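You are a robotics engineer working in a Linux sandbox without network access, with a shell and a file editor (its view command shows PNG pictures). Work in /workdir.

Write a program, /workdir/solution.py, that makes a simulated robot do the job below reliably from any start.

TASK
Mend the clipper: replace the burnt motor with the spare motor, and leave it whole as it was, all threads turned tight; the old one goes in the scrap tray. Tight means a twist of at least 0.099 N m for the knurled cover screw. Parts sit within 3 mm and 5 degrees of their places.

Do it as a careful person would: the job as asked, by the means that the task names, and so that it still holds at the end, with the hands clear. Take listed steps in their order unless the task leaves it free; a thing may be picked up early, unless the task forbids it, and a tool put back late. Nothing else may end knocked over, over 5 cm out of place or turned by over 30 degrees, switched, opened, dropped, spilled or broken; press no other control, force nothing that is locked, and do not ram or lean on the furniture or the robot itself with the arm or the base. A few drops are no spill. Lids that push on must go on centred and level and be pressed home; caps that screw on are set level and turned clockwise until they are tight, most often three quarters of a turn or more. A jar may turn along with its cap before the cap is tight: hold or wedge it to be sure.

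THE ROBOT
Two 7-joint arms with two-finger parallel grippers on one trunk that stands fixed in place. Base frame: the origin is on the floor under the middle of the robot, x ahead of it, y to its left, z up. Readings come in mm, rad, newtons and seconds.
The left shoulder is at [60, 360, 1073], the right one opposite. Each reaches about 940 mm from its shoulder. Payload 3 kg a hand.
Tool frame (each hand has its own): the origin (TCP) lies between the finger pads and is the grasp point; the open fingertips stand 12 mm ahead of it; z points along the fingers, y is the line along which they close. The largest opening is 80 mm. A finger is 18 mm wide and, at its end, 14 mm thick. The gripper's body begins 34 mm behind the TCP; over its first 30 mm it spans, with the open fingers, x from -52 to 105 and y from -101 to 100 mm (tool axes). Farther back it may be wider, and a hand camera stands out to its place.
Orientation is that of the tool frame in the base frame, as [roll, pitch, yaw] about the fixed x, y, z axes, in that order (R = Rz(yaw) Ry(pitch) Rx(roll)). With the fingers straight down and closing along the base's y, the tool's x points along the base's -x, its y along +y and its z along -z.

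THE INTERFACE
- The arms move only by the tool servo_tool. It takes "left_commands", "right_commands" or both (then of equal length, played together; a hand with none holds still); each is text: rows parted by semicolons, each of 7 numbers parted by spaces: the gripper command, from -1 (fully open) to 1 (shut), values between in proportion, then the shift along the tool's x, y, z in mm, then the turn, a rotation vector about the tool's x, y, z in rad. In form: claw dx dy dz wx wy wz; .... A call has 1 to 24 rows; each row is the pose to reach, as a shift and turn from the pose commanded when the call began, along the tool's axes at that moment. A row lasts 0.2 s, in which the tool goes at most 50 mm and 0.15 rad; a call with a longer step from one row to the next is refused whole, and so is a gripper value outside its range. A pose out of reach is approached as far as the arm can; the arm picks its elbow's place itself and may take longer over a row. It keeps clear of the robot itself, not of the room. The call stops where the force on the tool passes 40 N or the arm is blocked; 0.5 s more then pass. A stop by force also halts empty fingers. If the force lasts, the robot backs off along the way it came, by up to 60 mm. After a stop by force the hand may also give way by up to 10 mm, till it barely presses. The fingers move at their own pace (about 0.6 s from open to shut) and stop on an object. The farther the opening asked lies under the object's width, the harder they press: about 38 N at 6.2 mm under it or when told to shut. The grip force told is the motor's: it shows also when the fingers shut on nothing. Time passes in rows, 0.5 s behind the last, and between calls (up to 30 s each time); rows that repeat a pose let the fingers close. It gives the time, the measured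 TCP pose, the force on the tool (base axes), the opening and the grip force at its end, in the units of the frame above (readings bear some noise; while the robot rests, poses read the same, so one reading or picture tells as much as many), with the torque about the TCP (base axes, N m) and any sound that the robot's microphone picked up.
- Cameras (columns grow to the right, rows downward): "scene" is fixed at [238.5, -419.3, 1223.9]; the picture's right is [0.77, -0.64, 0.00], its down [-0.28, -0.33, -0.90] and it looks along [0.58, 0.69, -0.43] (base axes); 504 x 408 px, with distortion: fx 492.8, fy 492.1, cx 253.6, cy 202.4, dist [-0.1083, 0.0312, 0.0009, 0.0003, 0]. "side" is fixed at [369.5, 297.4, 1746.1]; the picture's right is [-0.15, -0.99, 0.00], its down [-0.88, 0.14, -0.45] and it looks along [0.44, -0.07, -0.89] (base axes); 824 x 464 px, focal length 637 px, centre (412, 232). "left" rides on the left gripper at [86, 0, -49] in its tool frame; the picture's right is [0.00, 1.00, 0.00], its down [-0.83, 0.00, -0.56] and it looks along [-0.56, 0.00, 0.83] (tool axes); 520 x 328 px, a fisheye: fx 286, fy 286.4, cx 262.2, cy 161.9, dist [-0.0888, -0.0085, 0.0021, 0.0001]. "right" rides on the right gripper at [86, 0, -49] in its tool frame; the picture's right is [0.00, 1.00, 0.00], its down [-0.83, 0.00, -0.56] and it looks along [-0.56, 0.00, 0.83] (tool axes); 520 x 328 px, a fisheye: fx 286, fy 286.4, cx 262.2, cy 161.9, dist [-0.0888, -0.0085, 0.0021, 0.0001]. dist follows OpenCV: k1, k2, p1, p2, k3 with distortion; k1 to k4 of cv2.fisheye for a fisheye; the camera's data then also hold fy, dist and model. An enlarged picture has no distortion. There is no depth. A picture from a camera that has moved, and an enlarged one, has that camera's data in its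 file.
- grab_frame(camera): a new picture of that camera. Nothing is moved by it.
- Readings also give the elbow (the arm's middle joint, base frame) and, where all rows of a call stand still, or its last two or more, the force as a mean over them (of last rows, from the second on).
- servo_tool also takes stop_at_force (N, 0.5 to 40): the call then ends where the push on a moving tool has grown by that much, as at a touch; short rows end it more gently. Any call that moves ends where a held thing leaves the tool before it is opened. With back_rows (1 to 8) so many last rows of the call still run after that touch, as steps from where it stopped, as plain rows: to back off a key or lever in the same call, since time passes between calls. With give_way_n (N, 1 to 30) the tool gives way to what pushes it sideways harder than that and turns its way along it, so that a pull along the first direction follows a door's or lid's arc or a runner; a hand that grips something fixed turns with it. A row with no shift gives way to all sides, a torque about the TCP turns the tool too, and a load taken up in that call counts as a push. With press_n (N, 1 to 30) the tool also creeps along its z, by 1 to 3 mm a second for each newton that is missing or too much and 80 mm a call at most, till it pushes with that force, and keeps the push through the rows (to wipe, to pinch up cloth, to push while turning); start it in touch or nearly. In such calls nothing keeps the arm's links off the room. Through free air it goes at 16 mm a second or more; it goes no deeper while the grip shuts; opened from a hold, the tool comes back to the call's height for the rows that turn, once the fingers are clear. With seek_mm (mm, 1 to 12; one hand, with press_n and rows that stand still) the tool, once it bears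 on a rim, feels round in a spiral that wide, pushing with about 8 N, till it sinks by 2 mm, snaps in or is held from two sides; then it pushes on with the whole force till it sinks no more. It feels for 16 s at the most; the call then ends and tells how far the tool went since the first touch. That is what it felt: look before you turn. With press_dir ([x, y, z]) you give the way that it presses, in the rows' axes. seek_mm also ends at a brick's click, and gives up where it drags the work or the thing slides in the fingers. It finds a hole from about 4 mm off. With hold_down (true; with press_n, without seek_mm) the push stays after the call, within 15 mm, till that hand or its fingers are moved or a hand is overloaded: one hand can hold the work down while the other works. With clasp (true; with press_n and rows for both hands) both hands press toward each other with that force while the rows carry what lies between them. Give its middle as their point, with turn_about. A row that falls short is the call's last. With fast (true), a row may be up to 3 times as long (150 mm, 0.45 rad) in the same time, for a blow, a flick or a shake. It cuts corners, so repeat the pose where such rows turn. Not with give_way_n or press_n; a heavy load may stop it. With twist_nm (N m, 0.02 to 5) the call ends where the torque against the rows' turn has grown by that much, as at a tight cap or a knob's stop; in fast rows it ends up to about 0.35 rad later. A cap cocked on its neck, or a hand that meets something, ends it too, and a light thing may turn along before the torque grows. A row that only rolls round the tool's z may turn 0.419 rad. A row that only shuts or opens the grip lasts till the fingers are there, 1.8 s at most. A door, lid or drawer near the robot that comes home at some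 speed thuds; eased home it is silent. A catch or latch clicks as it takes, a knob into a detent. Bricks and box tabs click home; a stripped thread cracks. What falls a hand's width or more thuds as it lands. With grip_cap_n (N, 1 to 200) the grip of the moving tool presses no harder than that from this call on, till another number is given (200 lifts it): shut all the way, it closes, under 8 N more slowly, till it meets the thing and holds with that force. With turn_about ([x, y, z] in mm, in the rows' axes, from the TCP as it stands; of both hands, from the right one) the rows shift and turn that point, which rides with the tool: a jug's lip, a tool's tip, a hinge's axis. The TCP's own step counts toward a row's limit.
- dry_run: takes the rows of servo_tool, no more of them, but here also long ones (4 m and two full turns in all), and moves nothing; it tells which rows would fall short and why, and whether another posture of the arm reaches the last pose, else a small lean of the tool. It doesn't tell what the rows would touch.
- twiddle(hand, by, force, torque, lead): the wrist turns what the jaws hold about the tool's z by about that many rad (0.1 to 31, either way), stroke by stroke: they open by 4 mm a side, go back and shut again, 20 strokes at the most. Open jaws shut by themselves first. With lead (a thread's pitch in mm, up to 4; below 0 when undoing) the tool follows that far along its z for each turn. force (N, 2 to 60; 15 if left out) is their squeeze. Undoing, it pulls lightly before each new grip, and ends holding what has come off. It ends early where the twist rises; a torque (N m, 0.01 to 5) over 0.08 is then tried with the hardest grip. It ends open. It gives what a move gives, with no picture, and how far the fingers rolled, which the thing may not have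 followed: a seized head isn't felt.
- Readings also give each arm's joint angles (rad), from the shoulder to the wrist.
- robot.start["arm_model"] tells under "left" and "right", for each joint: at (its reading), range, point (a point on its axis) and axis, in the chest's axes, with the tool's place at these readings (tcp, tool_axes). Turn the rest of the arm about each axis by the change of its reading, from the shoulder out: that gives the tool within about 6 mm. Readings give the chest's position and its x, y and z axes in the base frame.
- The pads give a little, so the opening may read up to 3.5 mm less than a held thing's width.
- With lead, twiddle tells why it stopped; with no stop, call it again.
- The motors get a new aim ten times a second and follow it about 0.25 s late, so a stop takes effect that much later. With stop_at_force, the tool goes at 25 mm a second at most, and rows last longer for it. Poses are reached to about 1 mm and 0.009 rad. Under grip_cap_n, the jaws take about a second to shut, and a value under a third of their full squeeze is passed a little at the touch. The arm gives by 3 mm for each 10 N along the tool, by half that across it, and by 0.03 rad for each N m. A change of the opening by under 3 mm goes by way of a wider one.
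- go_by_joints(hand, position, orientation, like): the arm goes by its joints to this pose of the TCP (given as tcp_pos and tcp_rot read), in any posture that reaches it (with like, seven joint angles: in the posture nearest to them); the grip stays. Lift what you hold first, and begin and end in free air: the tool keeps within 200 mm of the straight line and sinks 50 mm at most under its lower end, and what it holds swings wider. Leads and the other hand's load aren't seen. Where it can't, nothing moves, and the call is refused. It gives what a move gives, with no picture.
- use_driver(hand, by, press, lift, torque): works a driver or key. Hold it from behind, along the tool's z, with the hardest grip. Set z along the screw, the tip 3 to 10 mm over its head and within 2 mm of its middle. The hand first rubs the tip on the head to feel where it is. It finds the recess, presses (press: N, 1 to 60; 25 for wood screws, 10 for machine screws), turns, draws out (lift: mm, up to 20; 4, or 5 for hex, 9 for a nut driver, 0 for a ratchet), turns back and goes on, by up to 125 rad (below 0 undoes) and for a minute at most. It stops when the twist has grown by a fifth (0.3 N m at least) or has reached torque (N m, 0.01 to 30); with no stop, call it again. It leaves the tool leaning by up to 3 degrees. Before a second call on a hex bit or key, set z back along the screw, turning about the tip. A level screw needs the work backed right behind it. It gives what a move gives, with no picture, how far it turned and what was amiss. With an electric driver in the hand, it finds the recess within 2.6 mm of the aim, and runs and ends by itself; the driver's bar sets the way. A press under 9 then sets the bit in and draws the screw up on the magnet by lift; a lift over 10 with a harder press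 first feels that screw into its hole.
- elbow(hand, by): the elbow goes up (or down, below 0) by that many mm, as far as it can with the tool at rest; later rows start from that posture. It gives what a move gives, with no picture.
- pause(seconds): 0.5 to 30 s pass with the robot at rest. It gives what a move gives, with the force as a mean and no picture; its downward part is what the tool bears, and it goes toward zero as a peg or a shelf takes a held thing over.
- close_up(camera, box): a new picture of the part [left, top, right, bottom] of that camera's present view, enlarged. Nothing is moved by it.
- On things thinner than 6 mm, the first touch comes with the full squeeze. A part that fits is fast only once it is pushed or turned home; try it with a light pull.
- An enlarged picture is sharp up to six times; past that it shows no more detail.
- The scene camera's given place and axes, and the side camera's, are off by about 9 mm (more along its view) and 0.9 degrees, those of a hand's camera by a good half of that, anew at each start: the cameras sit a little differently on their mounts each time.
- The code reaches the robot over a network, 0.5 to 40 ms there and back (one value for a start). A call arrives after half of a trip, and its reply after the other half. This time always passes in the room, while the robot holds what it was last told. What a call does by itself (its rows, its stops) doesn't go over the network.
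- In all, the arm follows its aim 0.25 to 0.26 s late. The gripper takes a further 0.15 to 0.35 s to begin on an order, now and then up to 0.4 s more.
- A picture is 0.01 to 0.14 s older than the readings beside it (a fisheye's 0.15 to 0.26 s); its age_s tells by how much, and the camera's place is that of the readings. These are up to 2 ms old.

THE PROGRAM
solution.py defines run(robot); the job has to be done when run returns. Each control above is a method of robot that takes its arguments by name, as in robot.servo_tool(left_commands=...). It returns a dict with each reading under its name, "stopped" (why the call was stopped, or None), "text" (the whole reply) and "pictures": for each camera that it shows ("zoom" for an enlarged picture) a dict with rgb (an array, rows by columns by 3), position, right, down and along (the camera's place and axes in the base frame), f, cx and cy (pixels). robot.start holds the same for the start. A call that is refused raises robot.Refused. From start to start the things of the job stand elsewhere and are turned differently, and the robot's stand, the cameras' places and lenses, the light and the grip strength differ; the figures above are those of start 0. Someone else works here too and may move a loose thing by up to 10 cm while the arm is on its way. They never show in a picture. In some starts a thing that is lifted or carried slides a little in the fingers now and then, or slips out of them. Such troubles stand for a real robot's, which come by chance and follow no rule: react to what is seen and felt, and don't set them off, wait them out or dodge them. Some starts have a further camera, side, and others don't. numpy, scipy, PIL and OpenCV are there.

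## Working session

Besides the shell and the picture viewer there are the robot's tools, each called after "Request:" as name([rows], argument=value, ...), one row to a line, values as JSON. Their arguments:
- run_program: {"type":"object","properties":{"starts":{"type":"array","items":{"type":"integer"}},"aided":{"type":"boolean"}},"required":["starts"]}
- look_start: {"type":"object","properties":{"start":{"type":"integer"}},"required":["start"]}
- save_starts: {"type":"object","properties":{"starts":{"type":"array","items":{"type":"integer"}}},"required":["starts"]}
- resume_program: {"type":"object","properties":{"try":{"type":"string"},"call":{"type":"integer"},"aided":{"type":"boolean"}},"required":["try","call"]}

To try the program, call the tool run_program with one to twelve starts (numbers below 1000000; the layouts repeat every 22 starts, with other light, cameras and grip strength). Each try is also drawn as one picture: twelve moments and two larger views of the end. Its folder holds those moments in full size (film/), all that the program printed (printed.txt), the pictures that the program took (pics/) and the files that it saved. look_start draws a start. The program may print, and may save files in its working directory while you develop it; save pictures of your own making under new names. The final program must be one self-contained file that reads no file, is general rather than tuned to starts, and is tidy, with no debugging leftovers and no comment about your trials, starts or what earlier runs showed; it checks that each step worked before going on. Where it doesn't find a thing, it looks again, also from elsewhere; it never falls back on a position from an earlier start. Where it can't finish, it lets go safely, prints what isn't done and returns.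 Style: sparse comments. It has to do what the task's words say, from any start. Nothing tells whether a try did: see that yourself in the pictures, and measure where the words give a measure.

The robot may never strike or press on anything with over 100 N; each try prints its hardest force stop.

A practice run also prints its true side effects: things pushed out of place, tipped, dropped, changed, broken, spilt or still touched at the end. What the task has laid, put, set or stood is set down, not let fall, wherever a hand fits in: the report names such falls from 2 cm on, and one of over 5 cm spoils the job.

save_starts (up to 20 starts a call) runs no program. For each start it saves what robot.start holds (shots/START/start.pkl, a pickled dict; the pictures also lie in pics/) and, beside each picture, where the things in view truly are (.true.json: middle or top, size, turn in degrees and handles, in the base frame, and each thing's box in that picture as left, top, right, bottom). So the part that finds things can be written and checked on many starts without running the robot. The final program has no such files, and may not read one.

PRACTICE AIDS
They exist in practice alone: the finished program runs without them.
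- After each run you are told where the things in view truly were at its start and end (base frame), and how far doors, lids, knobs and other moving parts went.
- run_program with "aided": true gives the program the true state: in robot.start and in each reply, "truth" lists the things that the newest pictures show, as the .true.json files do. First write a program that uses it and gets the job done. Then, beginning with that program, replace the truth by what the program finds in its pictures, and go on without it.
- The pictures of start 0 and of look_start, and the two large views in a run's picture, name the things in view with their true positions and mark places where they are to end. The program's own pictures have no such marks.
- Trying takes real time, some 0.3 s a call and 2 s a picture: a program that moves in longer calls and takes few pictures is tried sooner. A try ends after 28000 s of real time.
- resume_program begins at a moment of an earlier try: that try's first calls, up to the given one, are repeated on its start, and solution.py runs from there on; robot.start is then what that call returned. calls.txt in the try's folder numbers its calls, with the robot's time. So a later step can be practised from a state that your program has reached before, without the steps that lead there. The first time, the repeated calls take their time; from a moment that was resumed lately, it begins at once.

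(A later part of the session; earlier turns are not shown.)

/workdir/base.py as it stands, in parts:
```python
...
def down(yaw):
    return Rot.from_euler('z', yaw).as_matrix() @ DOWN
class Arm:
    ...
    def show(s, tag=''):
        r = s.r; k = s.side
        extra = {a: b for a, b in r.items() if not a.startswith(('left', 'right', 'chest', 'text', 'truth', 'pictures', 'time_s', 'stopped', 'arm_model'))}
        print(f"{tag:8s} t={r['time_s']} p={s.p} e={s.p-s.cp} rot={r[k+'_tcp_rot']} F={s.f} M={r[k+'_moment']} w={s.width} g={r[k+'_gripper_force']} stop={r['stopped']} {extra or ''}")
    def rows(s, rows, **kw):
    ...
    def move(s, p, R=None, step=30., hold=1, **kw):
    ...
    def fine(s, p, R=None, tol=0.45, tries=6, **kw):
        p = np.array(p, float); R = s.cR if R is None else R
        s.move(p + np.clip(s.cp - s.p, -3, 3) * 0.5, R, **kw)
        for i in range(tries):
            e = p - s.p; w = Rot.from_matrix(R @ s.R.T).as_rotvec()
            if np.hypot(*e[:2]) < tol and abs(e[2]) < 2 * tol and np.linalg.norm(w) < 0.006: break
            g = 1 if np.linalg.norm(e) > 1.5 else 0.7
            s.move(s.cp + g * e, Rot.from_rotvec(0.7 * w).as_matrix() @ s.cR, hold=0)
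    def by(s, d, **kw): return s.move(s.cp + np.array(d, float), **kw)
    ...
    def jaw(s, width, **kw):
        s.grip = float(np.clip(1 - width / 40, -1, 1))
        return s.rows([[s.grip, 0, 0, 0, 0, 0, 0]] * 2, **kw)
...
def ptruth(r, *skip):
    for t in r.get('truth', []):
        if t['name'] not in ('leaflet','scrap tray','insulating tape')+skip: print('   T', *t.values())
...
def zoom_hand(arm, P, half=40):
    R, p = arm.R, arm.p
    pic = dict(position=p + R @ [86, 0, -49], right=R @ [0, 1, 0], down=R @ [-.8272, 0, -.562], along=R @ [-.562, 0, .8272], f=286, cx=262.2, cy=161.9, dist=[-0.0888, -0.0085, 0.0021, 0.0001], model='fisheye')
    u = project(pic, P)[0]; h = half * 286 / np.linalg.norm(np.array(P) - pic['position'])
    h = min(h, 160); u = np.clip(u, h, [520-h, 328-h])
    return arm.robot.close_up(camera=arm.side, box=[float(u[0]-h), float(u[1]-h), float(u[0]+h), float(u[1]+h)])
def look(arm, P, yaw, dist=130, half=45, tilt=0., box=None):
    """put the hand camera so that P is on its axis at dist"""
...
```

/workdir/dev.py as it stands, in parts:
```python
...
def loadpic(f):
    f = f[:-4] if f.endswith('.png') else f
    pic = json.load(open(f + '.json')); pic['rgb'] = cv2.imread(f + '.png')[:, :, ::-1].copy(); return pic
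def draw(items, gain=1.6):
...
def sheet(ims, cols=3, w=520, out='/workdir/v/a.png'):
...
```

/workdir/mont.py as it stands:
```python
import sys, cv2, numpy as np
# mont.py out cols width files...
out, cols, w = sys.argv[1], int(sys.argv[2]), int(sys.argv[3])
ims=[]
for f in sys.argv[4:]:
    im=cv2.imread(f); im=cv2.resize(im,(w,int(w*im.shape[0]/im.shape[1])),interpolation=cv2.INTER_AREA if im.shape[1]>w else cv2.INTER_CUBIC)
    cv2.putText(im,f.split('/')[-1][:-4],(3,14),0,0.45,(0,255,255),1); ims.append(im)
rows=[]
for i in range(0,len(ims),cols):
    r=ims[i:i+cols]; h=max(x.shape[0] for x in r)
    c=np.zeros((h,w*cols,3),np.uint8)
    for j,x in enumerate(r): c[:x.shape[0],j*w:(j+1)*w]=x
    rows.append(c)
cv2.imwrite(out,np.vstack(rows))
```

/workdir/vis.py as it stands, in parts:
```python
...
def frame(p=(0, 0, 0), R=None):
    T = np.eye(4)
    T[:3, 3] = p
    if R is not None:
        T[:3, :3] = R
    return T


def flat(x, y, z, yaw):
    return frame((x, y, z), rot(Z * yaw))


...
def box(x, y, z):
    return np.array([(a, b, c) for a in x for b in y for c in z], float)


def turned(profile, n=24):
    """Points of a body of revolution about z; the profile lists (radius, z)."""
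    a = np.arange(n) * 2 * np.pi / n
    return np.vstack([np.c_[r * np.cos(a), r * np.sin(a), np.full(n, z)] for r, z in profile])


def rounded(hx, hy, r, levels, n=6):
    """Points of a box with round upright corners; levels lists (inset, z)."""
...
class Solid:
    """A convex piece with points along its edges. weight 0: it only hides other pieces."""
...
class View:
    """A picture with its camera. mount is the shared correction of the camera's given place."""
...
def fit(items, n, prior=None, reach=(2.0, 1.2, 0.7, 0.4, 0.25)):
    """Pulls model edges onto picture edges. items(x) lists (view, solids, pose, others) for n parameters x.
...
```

```bash
cd /workdir; cat > solution.py <<'E'
import sys; sys.path.insert(0,'/workdir')
from base import *
def run(robot):
    a = Arm(robot, 'left', grip=1.0)
    a.show('start')
    p = a.p.copy()
    a.move(p + [0,0,-3.8], step=2, stop_at_force=1.5); a.show('lowered')
    a.jaw(30); 
    a.move(a.cp + [0,0,20])
    a.move([790,220,830], down(-np.pi/2*0.5)); a.move([790,220,830], down(-np.pi/2))
    a.jaw(62)
    r = zoom_hand(a, [790,234,795], 40); ptruth(r)
    a.fine([790.3,220,790]); a.fine([790.3,220,781]); a.jaw(0); a.show('grip')
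    f0 = np.array(a.rows([[1,0,0,0,0,0,0]]*4)['left_mean force'])
    a.by([0,0,3], step=1.5, hold=4); print(a.r['left_mean force'], f0); 
    r = zoom_hand(a, [790,234,795], 40); ptruth(r)
    a.by([0,0,35], step=8, hold=4); print(a.r['left_mean force']); 
    r = zoom_hand(a, a.p+[0,14,14], 40); ptruth(r)
    a.move([690,220,a.cp[2]]); a.move([690,220,766]); a.move([690,220,755], step=2, stop_at_force=3); a.show('down')
    a.jaw(62); a.by([0,0,45]); r = zoom_hand(a, [690,234,775], 40); ptruth(r)
    a.fine([690,220,761]); a.jaw(0); a.by([0,0,55], step=15)
    a.move([790.3,220,a.cp[2]]); a.fine([790.3,220,797]); r = zoom_hand(a, a.p+[0,14,14], 40); ptruth(r)
    a.move([*a.cp[:2], 776], step=2, stop_at_force=3); a.show('seat')
    a.jaw(62); a.by([0,0,45]); r = zoom_hand(a, [790,234,795], 40); ptruth(r)
E
```

```text
(no output)
```

Request:
resume_program(try="010_start0", call=24, aided=true)

```text
start 0: the program ran to its end; ended at 128 s after 47 calls; force stops 0; side effects: none; picture: runs/020_start0/film.png
truly, at the start (base frame, mm): spare motor middle [762.0, -89.0, 752.0], turned 55.0 degrees; clipper cover middle [790.0, 220.0, 778.0], turned -90.0 degrees; knurled cover screw middle [790.0, 234.0, 790.0], turned -90.0 degrees; scrap tray top [876.0, 8.0, 746.0], turned 37.0 degrees; hair clipper body middle [790.0, 205.0, 768.0], turned -90.0 degrees
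truly, at the end (base frame, mm): spare motor middle [762.0, -89.0, 752.0], turned 55.0 degrees; clipper cover middle [790.0, 223.0, 781.0], turned -90.0 degrees; knurled cover screw middle [669.0, 181.0, 750.0], turned 171.0 degrees; scrap tray top [876.0, 8.0, 746.0], turned 37.0 degrees; hair clipper body middle [790.0, 204.0, 768.0], turned -90.0 degrees; scrap tray middle [876.0, 8.0, 753.0], turned 37.0 degrees; leaflet middle [943.0, 512.0, 875.0], turned -90.0 degrees
 p=[789.8 219.7 781.2] e=[ 0.6   1.32 -0.18] rot=[-3.14, -0.002, 1.564] F=[-0.1  0.4  0.6] M=[0.0, -0.02, -0.02] w=45.1 g=37.8 stop=None 
[0.16, -0.19, -0.37] [-0.01 -0.2  -0.01]
   T spare motor [762.0, -89.0, 752.0] [56.0, 27.0, 20.0] 55.0 0 [742.0, 762.0]
   T clipper cover [790.0, 220.0, 780.0] [170.0, 46.0, 30.0] -90.0 0 [766.0, 795.0]
   T knurled cover screw [790.0, 234.0, 795.0] [16.0, 16.0, 21.0] 35.0 0 [784.0, 805.0]
   T hair clipper body [790.0, 205.0, 768.0] [199.0, 46.0, 36.0] -90.0 0 [750.0, 786.0]
[0.07, -0.18, -0.42]
   T spare motor [762.0, -89.0, 752.0] [56.0, 27.0, 20.0] 55.0 0 [742.0, 762.0]
   T clipper cover [790.0, 220.0, 817.0] [170.0, 46.0, 30.0] -90.0 0 [802.0, 831.0]
   T knurled cover screw [790.0, 234.0, 829.0] [16.0, 16.0, 21.0] 35.0 0 [819.0, 840.0]
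   T hair clipper body [790.0, 205.0, 768.0] [199.0, 46.0, 36.0] -90.0 0 [750.0, 786.0]
down     t=108.3 p=[690.9 221.3 760.1] e=[0. 0. 0.] rot=[-3.14, -0.002, 1.564] F=[ 0.2 -0.3 -0.4] M=[0.11, 0.03, 0.03] w=45.1 g=37.9 stop=stopped in row 5 (left hand): the force on the tool changed by as much as was asked; the commanded pose now lies on the row's line, as far along as the tool got 
   T spare motor [762.0, -89.0, 752.0] [56.0, 27.0, 20.0] 55.0 0 [742.0, 762.0]
   T clipper cover [691.0, 221.0, 757.0] [170.0, 46.0, 30.0] -90.0 0 [742.0, 771.0]
   T knurled cover screw [691.0, 235.0, 770.0] [16.0, 16.0, 21.0] 35.0 0 [759.0, 780.0]
   T hair clipper body [790.0, 205.0, 768.0] [199.0, 46.0, 36.0] -90.0 0 [750.0, 786.0]
   T spare motor [762.0, -89.0, 752.0] [56.0, 27.0, 20.0] 55.0 0 [742.0, 762.0]
   T clipper cover [790.0, 222.0, 793.0] [170.0, 46.0, 30.0] -90.0 1 [777.0, 809.0]
   T knurled cover screw [791.0, 236.0, 806.0] [16.0, 16.0, 21.0] 35.0 1 [795.0, 816.0]
   T hair clipper body [790.0, 205.0, 768.0] [199.0, 46.0, 36.0] -90.0 0 [750.0, 786.0]
seat     t=125.2 p=[790.  220.5 787.4] e=[0. 0. 0.] rot=[-3.14, -0.012, 1.564] F=[-0.3  0.  -0.8] M=[0.01, 0.0, 0.0] w=45.1 g=38.3 stop=stopped in row 8 (left hand): the force on the tool changed by as much as was asked; the commanded pose now lies on the row's line, as far along as the tool got 
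   T spare motor [762.0, -89.0, 752.0] [56.0, 27.0, 20.0] 55.0 0 [742.0, 762.0]
   T clipper cover [790.0, 223.0, 781.0] [170.0, 46.0, 30.0] -90.0 2 [763.0, 799.0]
   T knurled cover screw [669.0, 181.0, 750.0] [16.0, 16.0, 21.0] 171.0 90 [739.0, 761.0]
   T hair clipper body [790.0, 204.0, 768.0] [199.0, 46.0, 36.0] -90.0 0 [750.0, 786.0]
```

```bash
cd /workdir; cut -c1-200 runs/020_start0/printed.txt | head -12; ls runs/020_start0/pics runs/020_start0/film; python3 mont.py v/a.png 3 400 runs/020_start0/pics/*zoom.png
```

```text
start    t=76.8 p=[790.6 233.1 812.6] e=[0. 0. 0.] rot=[-3.141, -0.002, -1.399] F=[0.  0.  0.2] M=[0.01, -0.01, 0.0] w=14.5 g=38.3 stop=None 
lowered  t=77.9 p=[790.6 233.1 812.4] e=[0. 0. 0.] rot=[-3.141, -0.002, -1.399] F=[ 1.5  0.2 -1.1] M=[0.01, 0.0, 0.01] w=14.5 g=37.9 stop=stopped in row 2 (left hand): the force on the tool changed by
   T spare motor [762.0, -89.0, 752.0] [56.0, 27.0, 20.0] 55.0 0 [742.0, 762.0]
   T clipper cover [791.0, 220.0, 778.0] [170.0, 46.0, 30.0] -90.0 0 [763.0, 792.0]
   T knurled cover screw [791.0, 234.0, 795.0] [16.0, 16.0, 21.0] 35.0 0 [784.0, 805.0]
   T hair clipper body [791.0, 205.0, 768.0] [199.0, 46.0, 36.0] -90.0 0 [750.0, 786.0]
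grip     t=98.8 p=[789.8 219.7 781.2] e=[ 0.6   1.32 -0.18] rot=[-3.14, -0.002, 1.564] F=[-0.1  0.4  0.6] M=[0.0, -0.02, -0.02] w=45.1 g=37.8 stop=None 
[0.16, -0.19, -0.37] [-0.01 -0.2  -0.01]
   T spare motor [762.0, -89.0, 752.0] [56.0, 27.0, 20.0] 55.0 0 [742.0, 762.0]
   T clipper cover [790.0, 220.0, 780.0] [170.0, 46.0, 30.0] -90.0 0 [766.0, 795.0]
   T knurled cover screw [790.0, 234.0, 795.0] [16.0, 16.0, 21.0] 35.0 0 [784.0, 805.0]
   T hair clipper body [790.0, 205.0, 768.0] [199.0, 46.0, 36.0] -90.0 0 [750.0, 786.0]
runs/020_start0/film:
00_0s.png
01_10s.png
02_26s.png
03_33s.png
04_48s.png
05_62s.png
06_75s.png
07_90s.png
08_102s.png
09_108s.png
10_121s.png
11_128s.png

runs/020_start0/pics:
044_zoom.json
044_zoom.png
062_zoom.json
062_zoom.png
064_zoom.json
064_zoom.png
071_zoom.json
071_zoom.png
086_zoom.json
086_zoom.png
091_zoom.json
091_zoom.png
```

View /workdir/v/a.png

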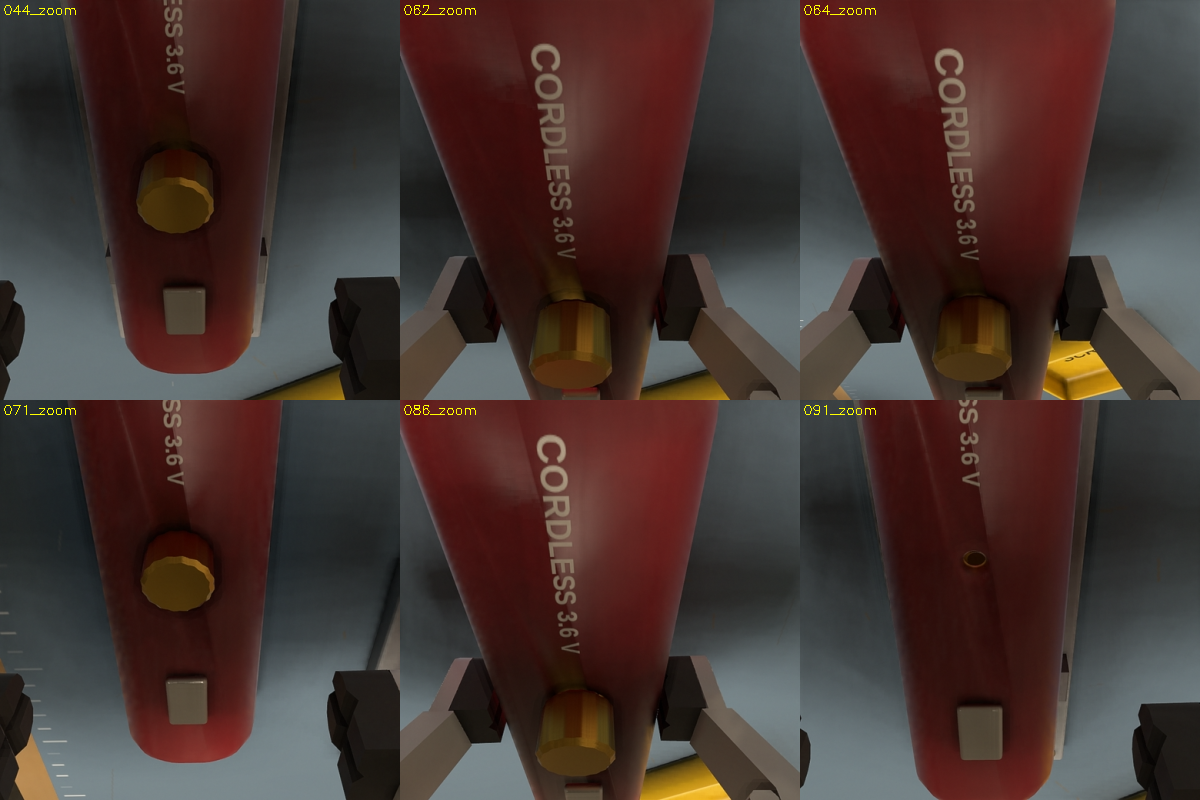

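```bash
cd /workdir
cat > solution.py <<'E'
import sys; sys.path.insert(0,'/workdir')
from base import *
def run(robot):
    a = Arm(robot, 'left', grip=-1.0)
    b = Arm(robot, 'right', grip=-1.0)
    b.move([450,-420,1080])
    S = np.array([790,234,796.])
    d = np.radians
    def shot(P, yaw, dist, half, tilt=0):
        r = look(a, P, d(yaw), dist, half, d(tilt)); return r
    a.move([620,200,1000])
    for yaw, tilt in ((0,0),(0,-20),(0,15),(-45,0),(-90,0),(-90,25),(-90,-20),(-140,0),(45,0),(90,0),(90,20)):
        r = shot(S+[0,-25,-10], yaw, 190, 60, tilt)
        zoom_hand(a, S+[0,-15,-10], 125)
        zoom_hand(a, S, 22)
E
```

```text
(no output)
```

```bash
cd /workdir; python3 - <<'E'
from base import *
d=np.radians
S=np.array([790,234,796.])
for yaw, tilt in ((0,0),(0,-20),(0,15),(-45,0),(-90,0),(-90,25),(-90,-20),(-140,0),(45,0),(90,0),(90,20)):
    R = down(d(yaw)) @ Rot.from_euler('y', d(tilt)).as_matrix()
    P=S+[0,-25,-10]
    p = P - R @ (np.array([86, 0, -49]) + 190 * np.array([-.562, 0, .8272]))
    cam=p+R@[86,0,-49]
    print(yaw,tilt,p,cam,R[:,2],np.linalg.norm(p-207*R[:,2]-[60,360,1073]))
E
```

```text
0 0 [769.22 209.   894.17] [683.22 209.   943.17] [ 0.  0. -1.] 725.6634513491775
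0 -20 [733.48 209.   880.54] [635.91 209.   897.17] [ 0.34  0.   -0.94] 621.3112398992242
0 15 [797.92 209.   895.86] [727.54 209.   965.45] [-0.26  0.   -0.97] 806.0971977572902
-45 0 [775.31 223.69 894.17] [714.5  284.5  943.17] [ 0.  0. -1.] 728.7221571896895
-90 0 [790.   229.78 894.17] [790.   315.78 943.17] [ 0.  0. -1.] 742.0584105203579
-90 25 [790.   182.12 892.82] [790.   239.35 973.57] [-0.    0.42 -0.91] 776.7705096023914
-90 -20 [790.   265.52 880.54] [790.   363.09 897.17] [ 0.   -0.34 -0.94] 730.3868369110843
-140 0 [805.92 222.36 894.17] [871.8  277.64 943.17] [ 0.  0. -1.] 759.034427126368
45 0 [775.31 194.31 894.17] [714.5  133.5  943.17] [ 0.  0. -1.] 734.7863393141441
90 0 [790.   188.22 894.17] [790.   102.22 943.17] [ 0.  0. -1.] 750.4677239055655
90 20 [790.   226.47 894.75] [790.   162.41 970.21] [-0.   -0.34 -0.94] 732.8711246676869
```

Request:
run_program(starts=[0], aided=true)

```text
start 0: the program ran to its end; ended at 32 s after 47 calls; force stops 0; side effects: none; picture: runs/021_start0/film.png
truly, at the start (base frame, mm): spare motor middle [762.0, -89.0, 752.0], turned 55.0 degrees; clipper cover middle [790.0, 220.0, 778.0], turned -90.0 degrees; knurled cover screw middle [790.0, 234.0, 790.0], turned -90.0 degrees; scrap tray top [876.0, 8.0, 746.0], turned 37.0 degrees; hair clipper body middle [790.0, 205.0, 768.0], turned -90.0 degrees
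truly, at the end (base frame, mm): spare motor middle [762.0, -89.0, 752.0], turned 55.0 degrees; clipper cover middle [790.0, 220.0, 778.0], turned -90.0 degrees; knurled cover screw middle [790.0, 234.0, 790.0], turned -90.0 degrees; scrap tray top [876.0, 8.0, 746.0], turned 37.0 degrees; hair clipper body middle [790.0, 205.0, 768.0], turned -90.0 degrees; scrap tray middle [876.0, 8.0, 753.0], turned 37.0 degrees; leaflet middle [943.0, 512.0, 875.0], turned -90.0 degrees
pose 0 [768.8, 209.6, 894.4] [3.142, 0.0, 3.141]
pose 1 [734.3, 207.8, 880.5] [3.14, 0.347, -3.14]
pose 2 [795.1, 208.4, 894.4] [3.138, -0.257, -3.138]
pose 3 [774.4, 224.4, 894.7] [3.138, 0.002, 2.359]
pose 4 [789.2, 229.4, 894.8] [3.139, 0.0, 1.571]
pose 5 [789.6, 182.3, 893.4] [3.142, -0.438, 1.569]
pose 6 [790.1, 264.8, 880.5] [-3.14, 0.347, 1.571]
pose 7 [805.9, 221.9, 893.3] [-3.142, -0.002, 0.7]
pose 8 [786.0, 205.8, 894.0] [3.14, 0.002, -1.21]
pose 9 [797.1, 216.4, 894.2] [3.142, 0.002, -0.423]
pose 10 [763.2, 232.2, 894.8] [-3.14, -0.351, -0.429]
```

```bash
cd /workdir; ls runs/021_start0/pics/*.png | xargs -n1 basename | tr '\n' ' '; cd runs/021_start0/pics; f=($(ls *zoom.png)); python3 /workdir/mont.py /workdir/v/a.png 3 480 ${f[0]} ${f[3]} ${f[4]} ${f[12]} ${f[15]} ${f[16]} ${f[5]} ${f[17]} ${f[19]}
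```

```text
000_left.png 000_right.png 000_scene.png 000_side.png 005_zoom.png 006_zoom.png 007_zoom.png 009_zoom.png 010_zoom.png 011_zoom.png 013_zoom.png 014_zoom.png 015_zoom.png 018_zoom.png 019_zoom.png 020_zoom.png 022_zoom.png 023_zoom.png 024_zoom.png 026_zoom.png 027_zoom.png 028_zoom.png 031_zoom.png 032_zoom.png 033_zoom.png 035_zoom.png 036_zoom.png 037_zoom.png 041_zoom.png 042_zoom.png 043_zoom.png 045_zoom.png 046_zoom.png 047_zoom.png 050_zoom.png 051_zoom.png 052_zoom.png 
```

View /workdir/v/a.png

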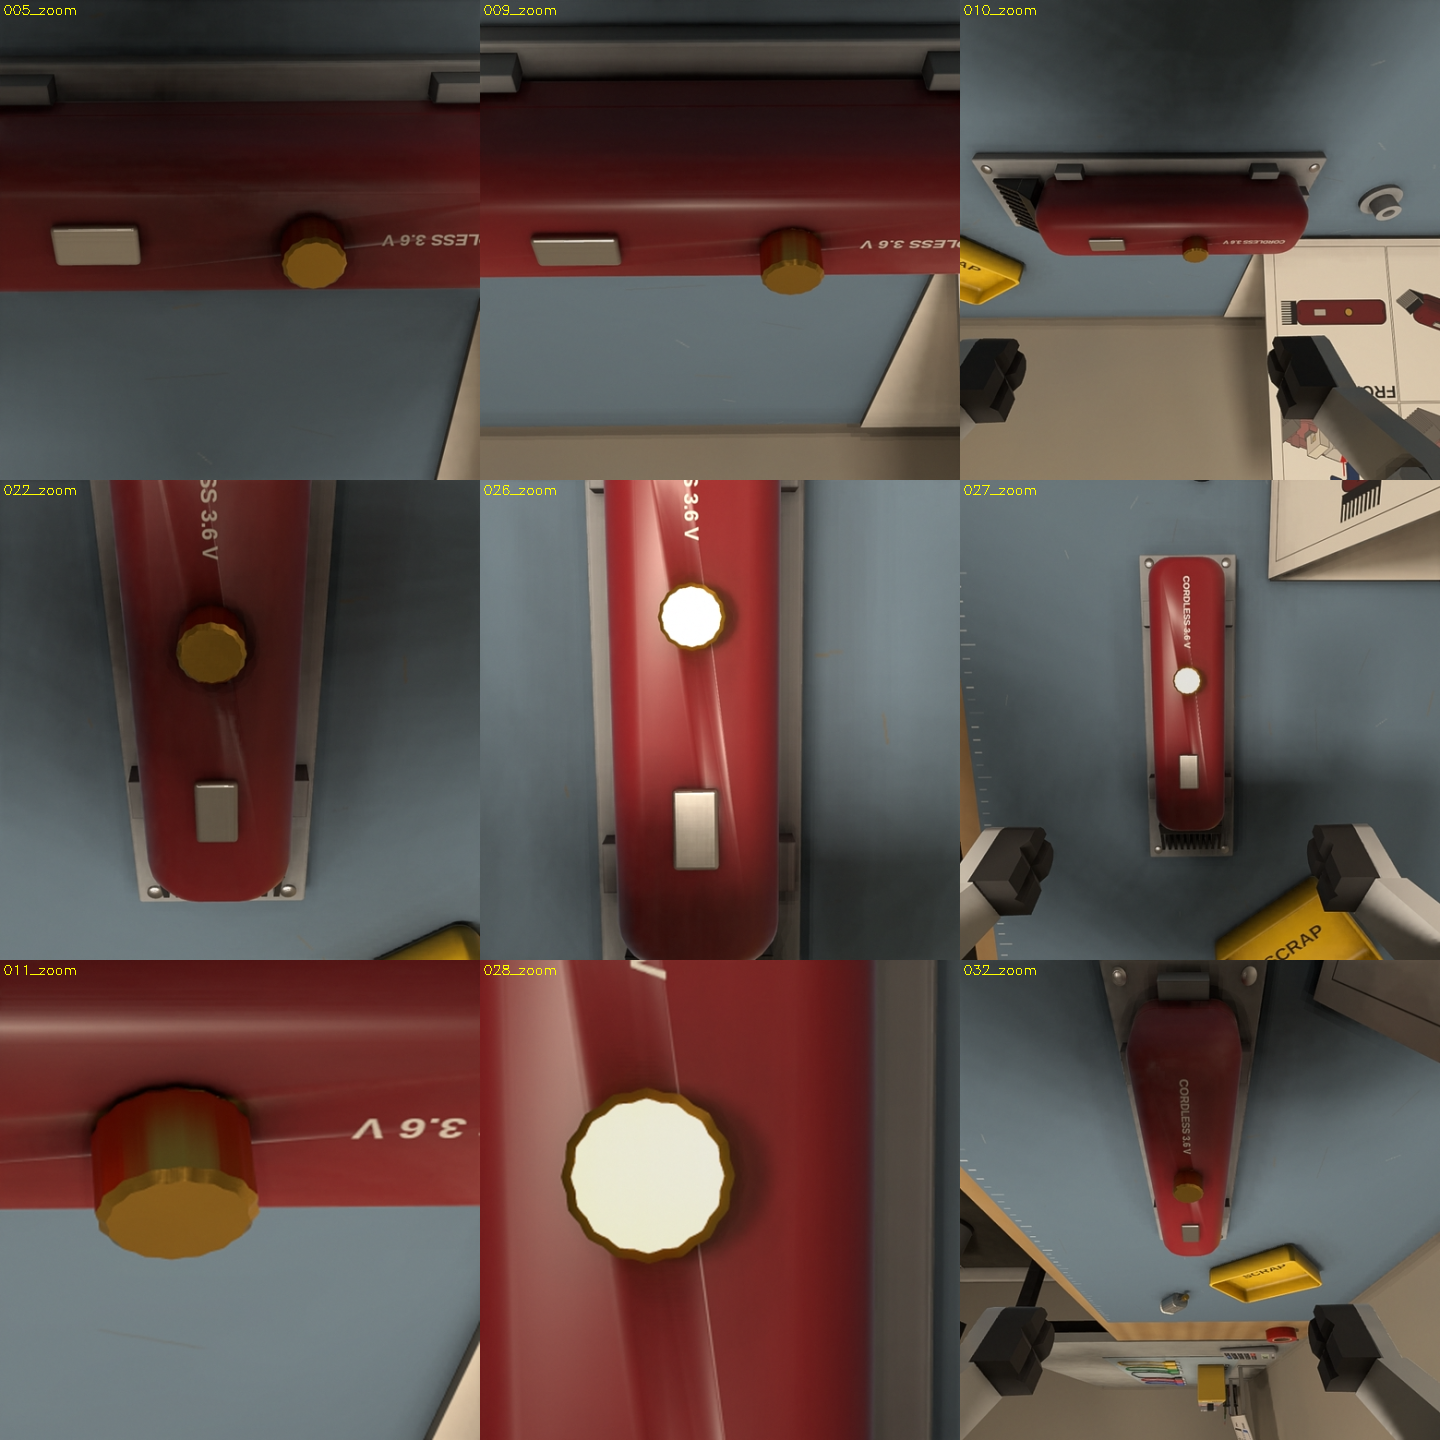

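```bash
cd /workdir; cat > /tmp/m2.py <<'E'
import sys; sys.path.insert(0,'/workdir')
from vis import *; from dev import *
import glob
m0=np.load('/tmp/mount0.npy'); mount=m0.copy()
fs=sorted(glob.glob('runs/021_start0/pics/*zoom.png'))
V=[View(loadpic(f),mount) for f in fs]
mid,wide,near=V[0::3],V[1::3],V[2::3]
h=-np.pi/2
def S(*s): return np.diag([*s,1.])
HEAD=[Solid(turned([(7.9,-10),(7.9,-0.8),(7.1,0)]))]
SW=[Solid(box((-10,10),(-5.5,5.5),(-2,0)))]
def cover(rc,rt): return [Solid(rounded(85,23,rc,[(0,0)]+[(rt*(1-np.cos(a)),28-rt+rt*np.sin(a)) for a in np.linspace(0,np.pi/2,6)]),step=3)]
COV=cover(15,9)
JIG=[Solid(box((-111,111),(-31,31),(-4,0)),step=3)]
def P(b,x,k,yaw=None): return flat(b[0]+x[k],b[1]+x[k+1],b[2]+x[k+2],h+(0 if yaw is None else x[yaw]/50))
def items(x):
    mount[:]=m0+x[:6]
    Th=P((790,234,803),x,6)@S(1+x[9]/8,1+x[9]/8,1)
    Ts=P((790,179,794),x,10,13)@S(1+x[14]/10,1+x[15]/5.5,1)
    return [(v,HEAD,Th,()) for v in mid+near]+[(v,SW,Ts,()) for v in mid]
x,s=fit(items,16,reach=(3,2,2,1.2,.7,.4,.25,.25)); print(mount,x[6:],s)
np.save('/tmp/mount0b.npy',mount)
ims=draw(items(x)+[(v,COV,P((790,220,763),x*0,0),()) for v in wide]+[(v,JIG,P((790,205,750),x*0,0),[(COV,P((790,220,763),x*0,0))]) for v in wide]); sheet([ims[i] for i in (1,4,5,12,23,27)],3,480)
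E
python3 /tmp/m2.py
```

```text
[4.41 3.07 6.55 0.6  1.19 0.57] [ 0.18 -0.92 -0.36  0.01  0.57 -1.29 -0.56  0.12  0.91  0.39] 0.8742136584710098
```

View /workdir/v/a.png

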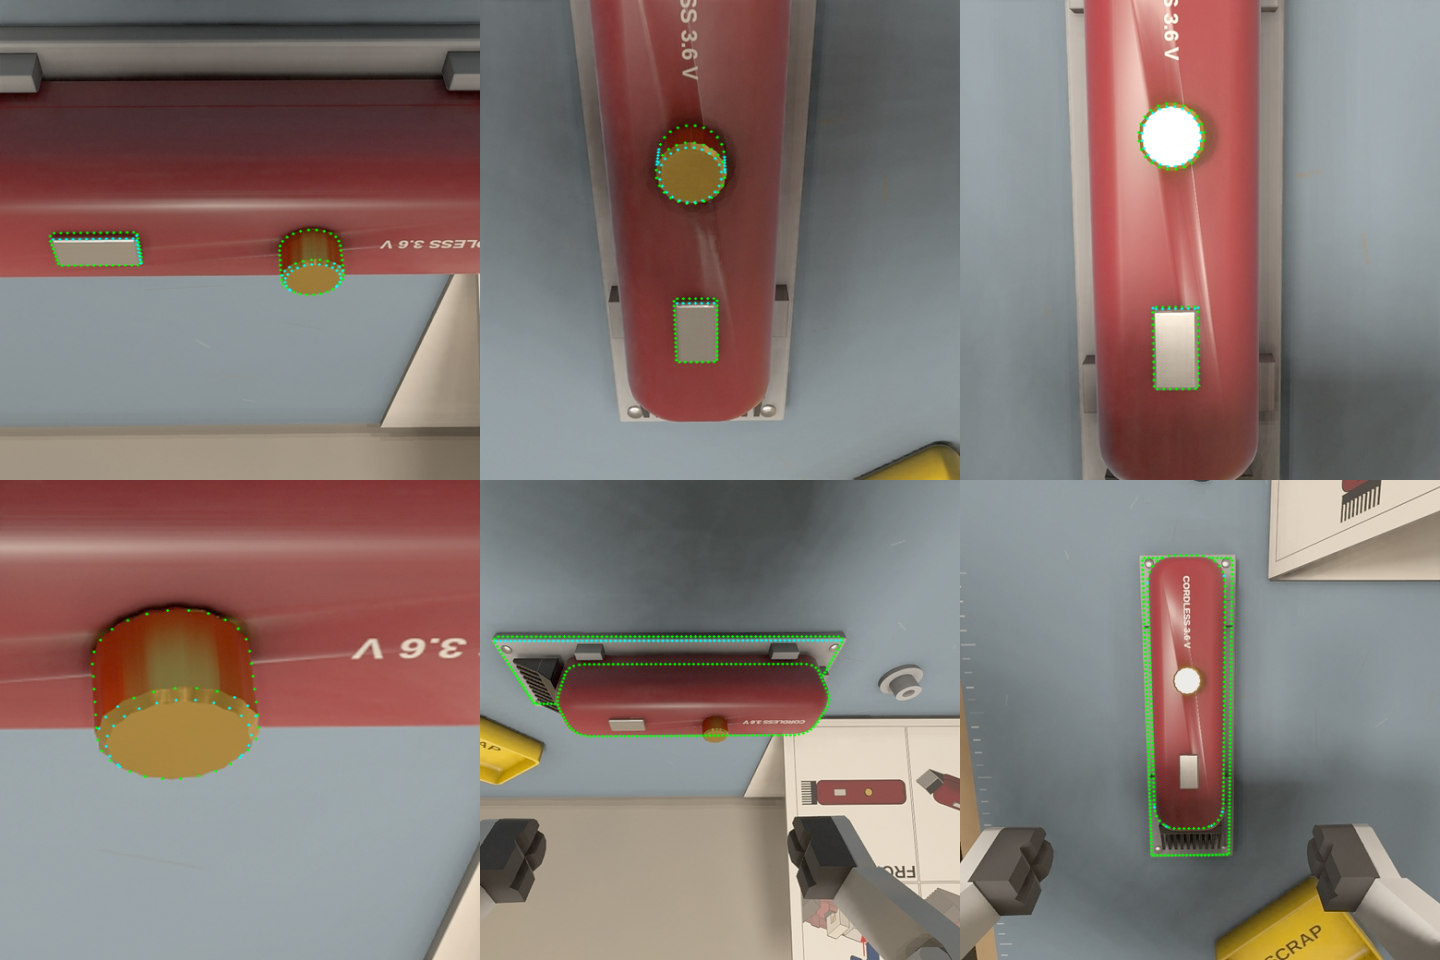

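```bash
cd /workdir; for n in 005 006 007 026 028; do cat runs/021_start0/pics/${n}_zoom.json; echo; done; cat runs/021_start0/pics/000_left.json; echo
cat >> /tmp/m2.py <<'E'
X=x.copy()
for i,v in enumerate(mid+near):
    _,_,Th,_=items(X)[0]
    def it(y): return [(v,HEAD,frame(v.T[:3,:3]@[y[0],y[1],0])@Th,())]
    y,s=fit(it,2,reach=(1,.7,.4,.25,.25)); print(i,y,round(s,2), end=' ')
    if i<11:
        _,_,Th,_=items(X)[-1]
        def it(y): return [(v,SW,frame(v.T[:3,:3]@[y[0],y[1],0])@Th,())]
        y,s=fit(it,2,reach=(1,.7,.4,.25,.25)); print(y,round(s,2),end='')
    print()
E
python3 /tmp/m2.py
```

```text
{"position": [683.2, 208.8, 945.0], "right": [-0.0002, 1.0, 0.0004], "down": [0.8273, -0.0, 0.5617], "along": [0.5617, 0.0004, -0.8273], "f": 753.1, "cx": 262.4, "cy": 258.8, "age_s": 0.166}
{"position": [683.2, 208.8, 944.9], "right": [-0.0002, 1.0, 0.0003], "down": [0.8273, -0.0, 0.5618], "along": [0.5618, 0.0004, -0.8273], "f": 309.1, "cx": 226.4, "cy": 259.1, "age_s": 0.163}
{"position": [683.2, 208.8, 944.9], "right": [-0.0002, 1.0, 0.0003], "down": [0.8273, -0.0, 0.5618], "along": [0.5618, 0.0004, -0.8273], "f": 1939.9, "cx": -8.0, "cy": 195.2, "age_s": 0.18}
{"position": [790.1, 238.5, 975.9], "right": [1.0, -0.0015, -0.0004], "down": [-0.0014, -0.9874, 0.1587], "along": [-0.0006, -0.1587, -0.9874], "f": 754.2, "cx": 257.9, "cy": 258.5, "age_s": 0.161}
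{"position": [790.1, 238.5, 975.9], "right": [1.0, -0.0015, -0.0004], "down": [-0.0014, -0.9874, 0.1588], "along": [-0.0006, -0.1588, -0.9874], "f": 1939.9, "cx": 255.9, "cy": 516.9, "age_s": 0.174}
{"position": [418.0, 283.5, 1112.2], "right": [-0.0004, 1.0, 0.0001], "down": [0.8273, 0.0003, 0.5617], "along": [0.5617, 0.0003, -0.8273], "f": 286.0, "cx": 262.2, "cy": 161.9, "fy": 286.4, "dist": [-0.0888, -0.0085, 0.0021, 0.0001], "model": "fisheye", "age_s": 0.165}
[4.41 3.07 6.55 0.6  1.19 0.57] [ 0.18 -0.92 -0.36  0.01  0.57 -1.29 -0.56  0.12  0.91  0.39] 0.8742136584710098
0 [0.17 0.29] 0.94 [0.11 0.  ] 0.91
1 [ 0.02 -0.08] 0.88 [-0.02 -0.04] 0.96
2 [-0.09  0.03] 0.92 [-0.07 -0.2 ] 0.75
3 [-0.05 -0.06] 0.93 [ 0.17 -0.34] 0.81
4 [0.19 0.14] 0.94 [ 0.13 -0.03] 0.91
5 [0.13 0.03] 0.91 [0.07 0.28] 0.75
6 [-0.01  0.3 ] 0.92 [-0.04  0.19] 0.97
7 [-0.38 -0.13] 0.92 [-0.25 -0.04] 0.81
8 [-0.39  0.68] 0.87 [-0.44  1.03] 0.91
9 [-0.03  0.08] 0.88 [ 0.02 -0.  ] 0.89
10 [-0.    0.02] 0.95 [ 0.87 -0.44] 0.67
11 [ 0.06 -0.09] 0.96 
12 [-0.06 -0.08] 0.96 
13 [-0.11 -0.14] 0.97 
14 [-0.16 -0.16] 0.96 
15 [ 0.19 -0.08] 0.97 
16 [0.06 0.11] 0.97 
17 [0.06 0.03] 0.95 
18 [-0.11  0.01] 0.97 
19 [ 0.06 -0.03] 0.95 
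20 [ 0.06 -0.06] 0.95 
21 [ 0.03 -0.01] 0.97 
```

```bash
cd /workdir; python3 - <<'E'
from dev import *
import re,glob,pickle
from scipy.spatial.transform import Rotation as Rot
L=[l for l in open('runs/021_start0/printed.txt') if l.startswith('pose')]
fs=sorted(glob.glob('runs/021_start0/pics/*zoom.png'))
for i,l in enumerate(L):
    p,r=[np.array(eval(x)) for x in re.findall(r'\[.*?\]',l)]
    R=Rot.from_euler('xyz',r).as_matrix()
    out=[]
    for k in (0,2):
        pic=loadpic(fs[3*i+k]); C=np.array([pic['right'],pic['down'],pic['along']]).T
        out+= [np.array(pic['position'])-p-R@[86,0,-49]]
    N=np.array([[0,1,0],[-.8272,0,-.562],[-.562,0,.8272]]).T
    print(*out, Rot.from_matrix(C@(R@N).T).as_rotvec()*1000)
for n in range(0,20,2):
    s=pickle.load(open(f'shots/{n}/start.pkl','rb'))
    o=[]
    for h in ('left','right'):
        R=Rot.from_euler('xyz',s[h+'_tcp_rot']).as_matrix(); pic=s['pictures'][h];C=np.array([pic['right'],pic['down'],pic['along']]).T
        o+=[np.array(pic['position'])-s[h+'_tcp_pos']-R@[86,0,-49], Rot.from_matrix(C@(R@N).T).as_rotvec()*1000]
    print(n,*o, s['pictures']['left']['f'],s['pictures']['left']['cx'],s['pictures']['left']['cy'],s['pictures']['left']['rgb'].shape,s['chest position'])
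E
```

```text
[ 0.4  -0.87  1.6 ] [ 0.4  -0.87  1.5 ] [0.72 0.22 0.8 ]
[ 0.24 -1.07  1.57] [ 0.34 -1.07  1.67] [0.86 0.67 1.26]
[ 0.22 -0.97  1.85] [ 0.22 -0.97  1.85] [0.14 0.27 1.49]
[ 0.18 -1.08  1.57] [ 0.18 -1.08  1.57] [0.65 0.76 2.22]
[ 0.74 -1.    2.  ] [ 0.74 -1.    1.9 ] [0.36 2.09 1.33]
[ 0.38 -0.9   1.65] [ 0.38 -0.9   1.65] [-0.69  0.02  0.14]
[ 0.04 -1.14  1.57] [ 0.14 -1.14  1.57] [-0.66  1.23  0.13]
[ 0.21 -0.95  1.43] [ 0.21 -0.95  1.33] [-0.72  1.87  1.69]
[ 0.33 -1.17  1.47] [ 0.23 -1.57  1.57] [0.12 1.24 0.66]
[ 0.2  -0.84  1.67] [ 0.2  -0.94  1.67] [0.1  1.78 0.79]
[ 0.22 -1.15  1.52] [ 0.22 -1.15  1.52] [0.24 1.94 1.08]
0 [ 0.2  -1.37  1.6 ] [0.5 0.3 1. ] [-0.6  -1.08 -0.4 ] [ 0.34 -0.58  0.75] 286.0 262.2 161.9 (328, 520, 3) [0.0, 0.0, 1073.0]
2 [1.   0.58 2.2 ] [-0.11  0.44 -0.62] [ 1.4  -0.32 -0.4 ] [ 0.4   0.58 -0.6 ] 286.0 262.2 161.9 (328, 520, 3) [0.1, -0.1, 1072.9]
4 [-0.5  -1.05  2.1 ] [-1.7   1.53  0.31] [-1.2  -0.58 -0.6 ] [-1.65  1.52 -0.72] 286.0 262.2 161.9 (328, 520, 3) [-0.0, -0.1, 1073.1]
6 [ 0.2  -1.36  1.8 ] [-1.8   0.44  1.09] [-0.7  -1.18 -0.5 ] [-1.57 -0.    0.4 ] 286.0 262.2 161.9 (328, 520, 3) [-0.1, -0.0, 1073.2]
8 [-0.1   0.73  1.3 ] [ 0.89 -1.5   0.74] [ 0.5   0.88 -0.4 ] [ 0.18 -1.5   0.04] 286.0 262.2 161.9 (328, 520, 3) [-0.0, -0.2, 1072.9]
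10 [-0.8   0.16  1.3 ] [-1.5  -0.14 -0.31] [-0.7   0.78 -0.4 ] [-1.53 -0.28 -0.4 ] 286.0 262.2 161.9 (328, 520, 3) [0.2, 0.1, 1073.1]
12 [0.3  1.39 1.9 ] [ 0.73 -1.   -0.87] [ 1.    0.98 -0.3 ] [ 0.23 -0.72 -0.3 ] 286.0 262.2 161.9 (328, 520, 3) [0.0, 0.0, 1073.1]
14 [-0.3   0.99  1.5 ] [-0.65 -0.42 -0.42] [ 0.9   1.06 -0.3 ] [-0.71 -0.69 -1.49] 286.0 262.2 161.9 (328, 520, 3) [0.0, -0.1, 1073.2]
16 [-0.1  -1.17  1.5 ] [ 1.06  0.44 -0.36] [-0.7  -0.27 -0.4 ] [ 0.98  0.44 -0.32] 286.0 262.2 161.9 (328, 520, 3) [0.0, -0.1, 1073.3]
18 [0.6  0.92 1.2 ] [ 1.48 -1.36 -1.36] [ 1.   -0.17 -0.3 ] [ 1.38 -0.92 -0.48] 286.0 262.2 161.9 (328, 520, 3) [0.1, 0.0, 1073.1]
```

```bash
cd /workdir
cat >> dev.py <<'E'
OFF0 = np.array([.27, -1.03, 1.6]); M0 = np.array([4.41, 3.07, 6.55, .6, 1.19, .57])
def pic0(run, n):
    pic = loadpic(f'/workdir/runs/{run:03d}_start0/pics/{n:03d}_zoom'); pic['position'] = np.array(pic['position']) - OFF0; return pic
def SC(*s): return np.diag([*s, 1.])
E
cat > /tmp/m3.py <<'E'
import sys; sys.path.insert(0,'/workdir')
from vis import *; from dev import *
import glob
mount=M0.copy()
ns=[int(f[-12:-9]) for f in sorted(glob.glob('runs/021_start0/pics/*zoom.png'))]
V=[View(pic0(21,n),mount) for n in ns]
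mid,wide,near=V[0::3],V[1::3],V[2::3]
del mid[8]
h=-np.pi/2
HEAD=[Solid(turned([(7.9,-10),(7.9,-0.8),(7.1,0)]))]
SW=[Solid(box((-11,11),(-6,6),(-1.5,0)))]
def cover(rc,rt): return [Solid(rounded(85,23,rc,[(0,0)]+[(rt*(1-np.cos(a)),28-rt+rt*np.sin(a)) for a in np.linspace(0,np.pi/2,6)]),step=3)]
JIG=[Solid(box((-111,111),(-31,31),(-4,0)),step=3)]
def P(b,x,k,yaw=None): return flat(b[0]+x[k],b[1]+x[k+1],b[2]+x[k+2],h+(0 if yaw is None else x[yaw]/50))
for rc,rt in ((15,9),(13,9),(17,9),(15,7),(15,11),(15,13),(17,12)):
    COV=cover(rc,rt)
    def items(x):
        Tc=P((790,220,763),x,0,3)@SC(1+x[4]/85,1+x[5]/23,1+x[6]/28)
        return [(v,COV,Tc,()) for v in mid+wide]
    x,s=fit(items,7,reach=(2,1.2,.7,.4,.25,.25)); print(rc,rt,x,s)
Tc=items(x)[0][2]
def items(x):
    mount[:]=M0+x[:6]
    Th=P((790,234,801),x,6)@SC(1+x[9]/8,1+x[9]/8,1)
    Ts=P((790,179,792),x,10,13)@SC(1+x[14]/10,1+x[15]/5.5,1)
    Tj=P((790,205,750),x,16,19)@SC(1+x[20]/111,1+x[21]/31,1+x[22]/4)
    return [(v,HEAD,Th,()) for v in mid+near]+[(v,SW,Ts,()) for v in mid]+[(v,JIG,Tj,[(COV,Tc)]) for v in wide]
x,s=fit(items,23,reach=(3,2,2,1.2,.7,.4,.25,.25)); print(mount,x[6:10],x[10:16],x[16:],s)
ims=draw(items(x)); sheet([ims[i] for i in (22,23,26,27,28,30)],3,480)
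E
python3 /tmp/m3.py
```

```text
15 9 [ -0.06  -0.06 -11.06   0.2    1.72  -0.2    8.09] 0.6799329020183039
13 9 [ -0.05  -0.05 -11.09   0.21   1.11  -0.25   8.25] 0.6958119304635962
17 9 [ -0.07   0.09 -10.95   0.19   2.88  -0.18   7.9 ] 0.656573017847546
15 7 [ -0.04  -0.35 -11.28   0.19   1.57  -0.33   6.64] 0.6562876447331162
15 11 [ -0.08   0.06 -10.78   0.18   1.84  -0.06   9.54] 0.7177616783748723
15 13 [ -0.1    0.13 -10.04   0.16   2.12   0.23  10.  ] 0.7372299252242823
17 12 [ -0.1    0.15 -10.37   0.16   2.61   0.1    9.74] 0.7035530345139448
[5.41 2.88 5.51 0.49 0.61 0.57] [-0.05  0.23 -0.01  0.07] [ 0.17 -0.48  0.01  0.18 -0.05 -0.16] [ 0.03  1.36 -1.52  0.12  1.98  2.31 -3.99] 0.8410483348856652
```

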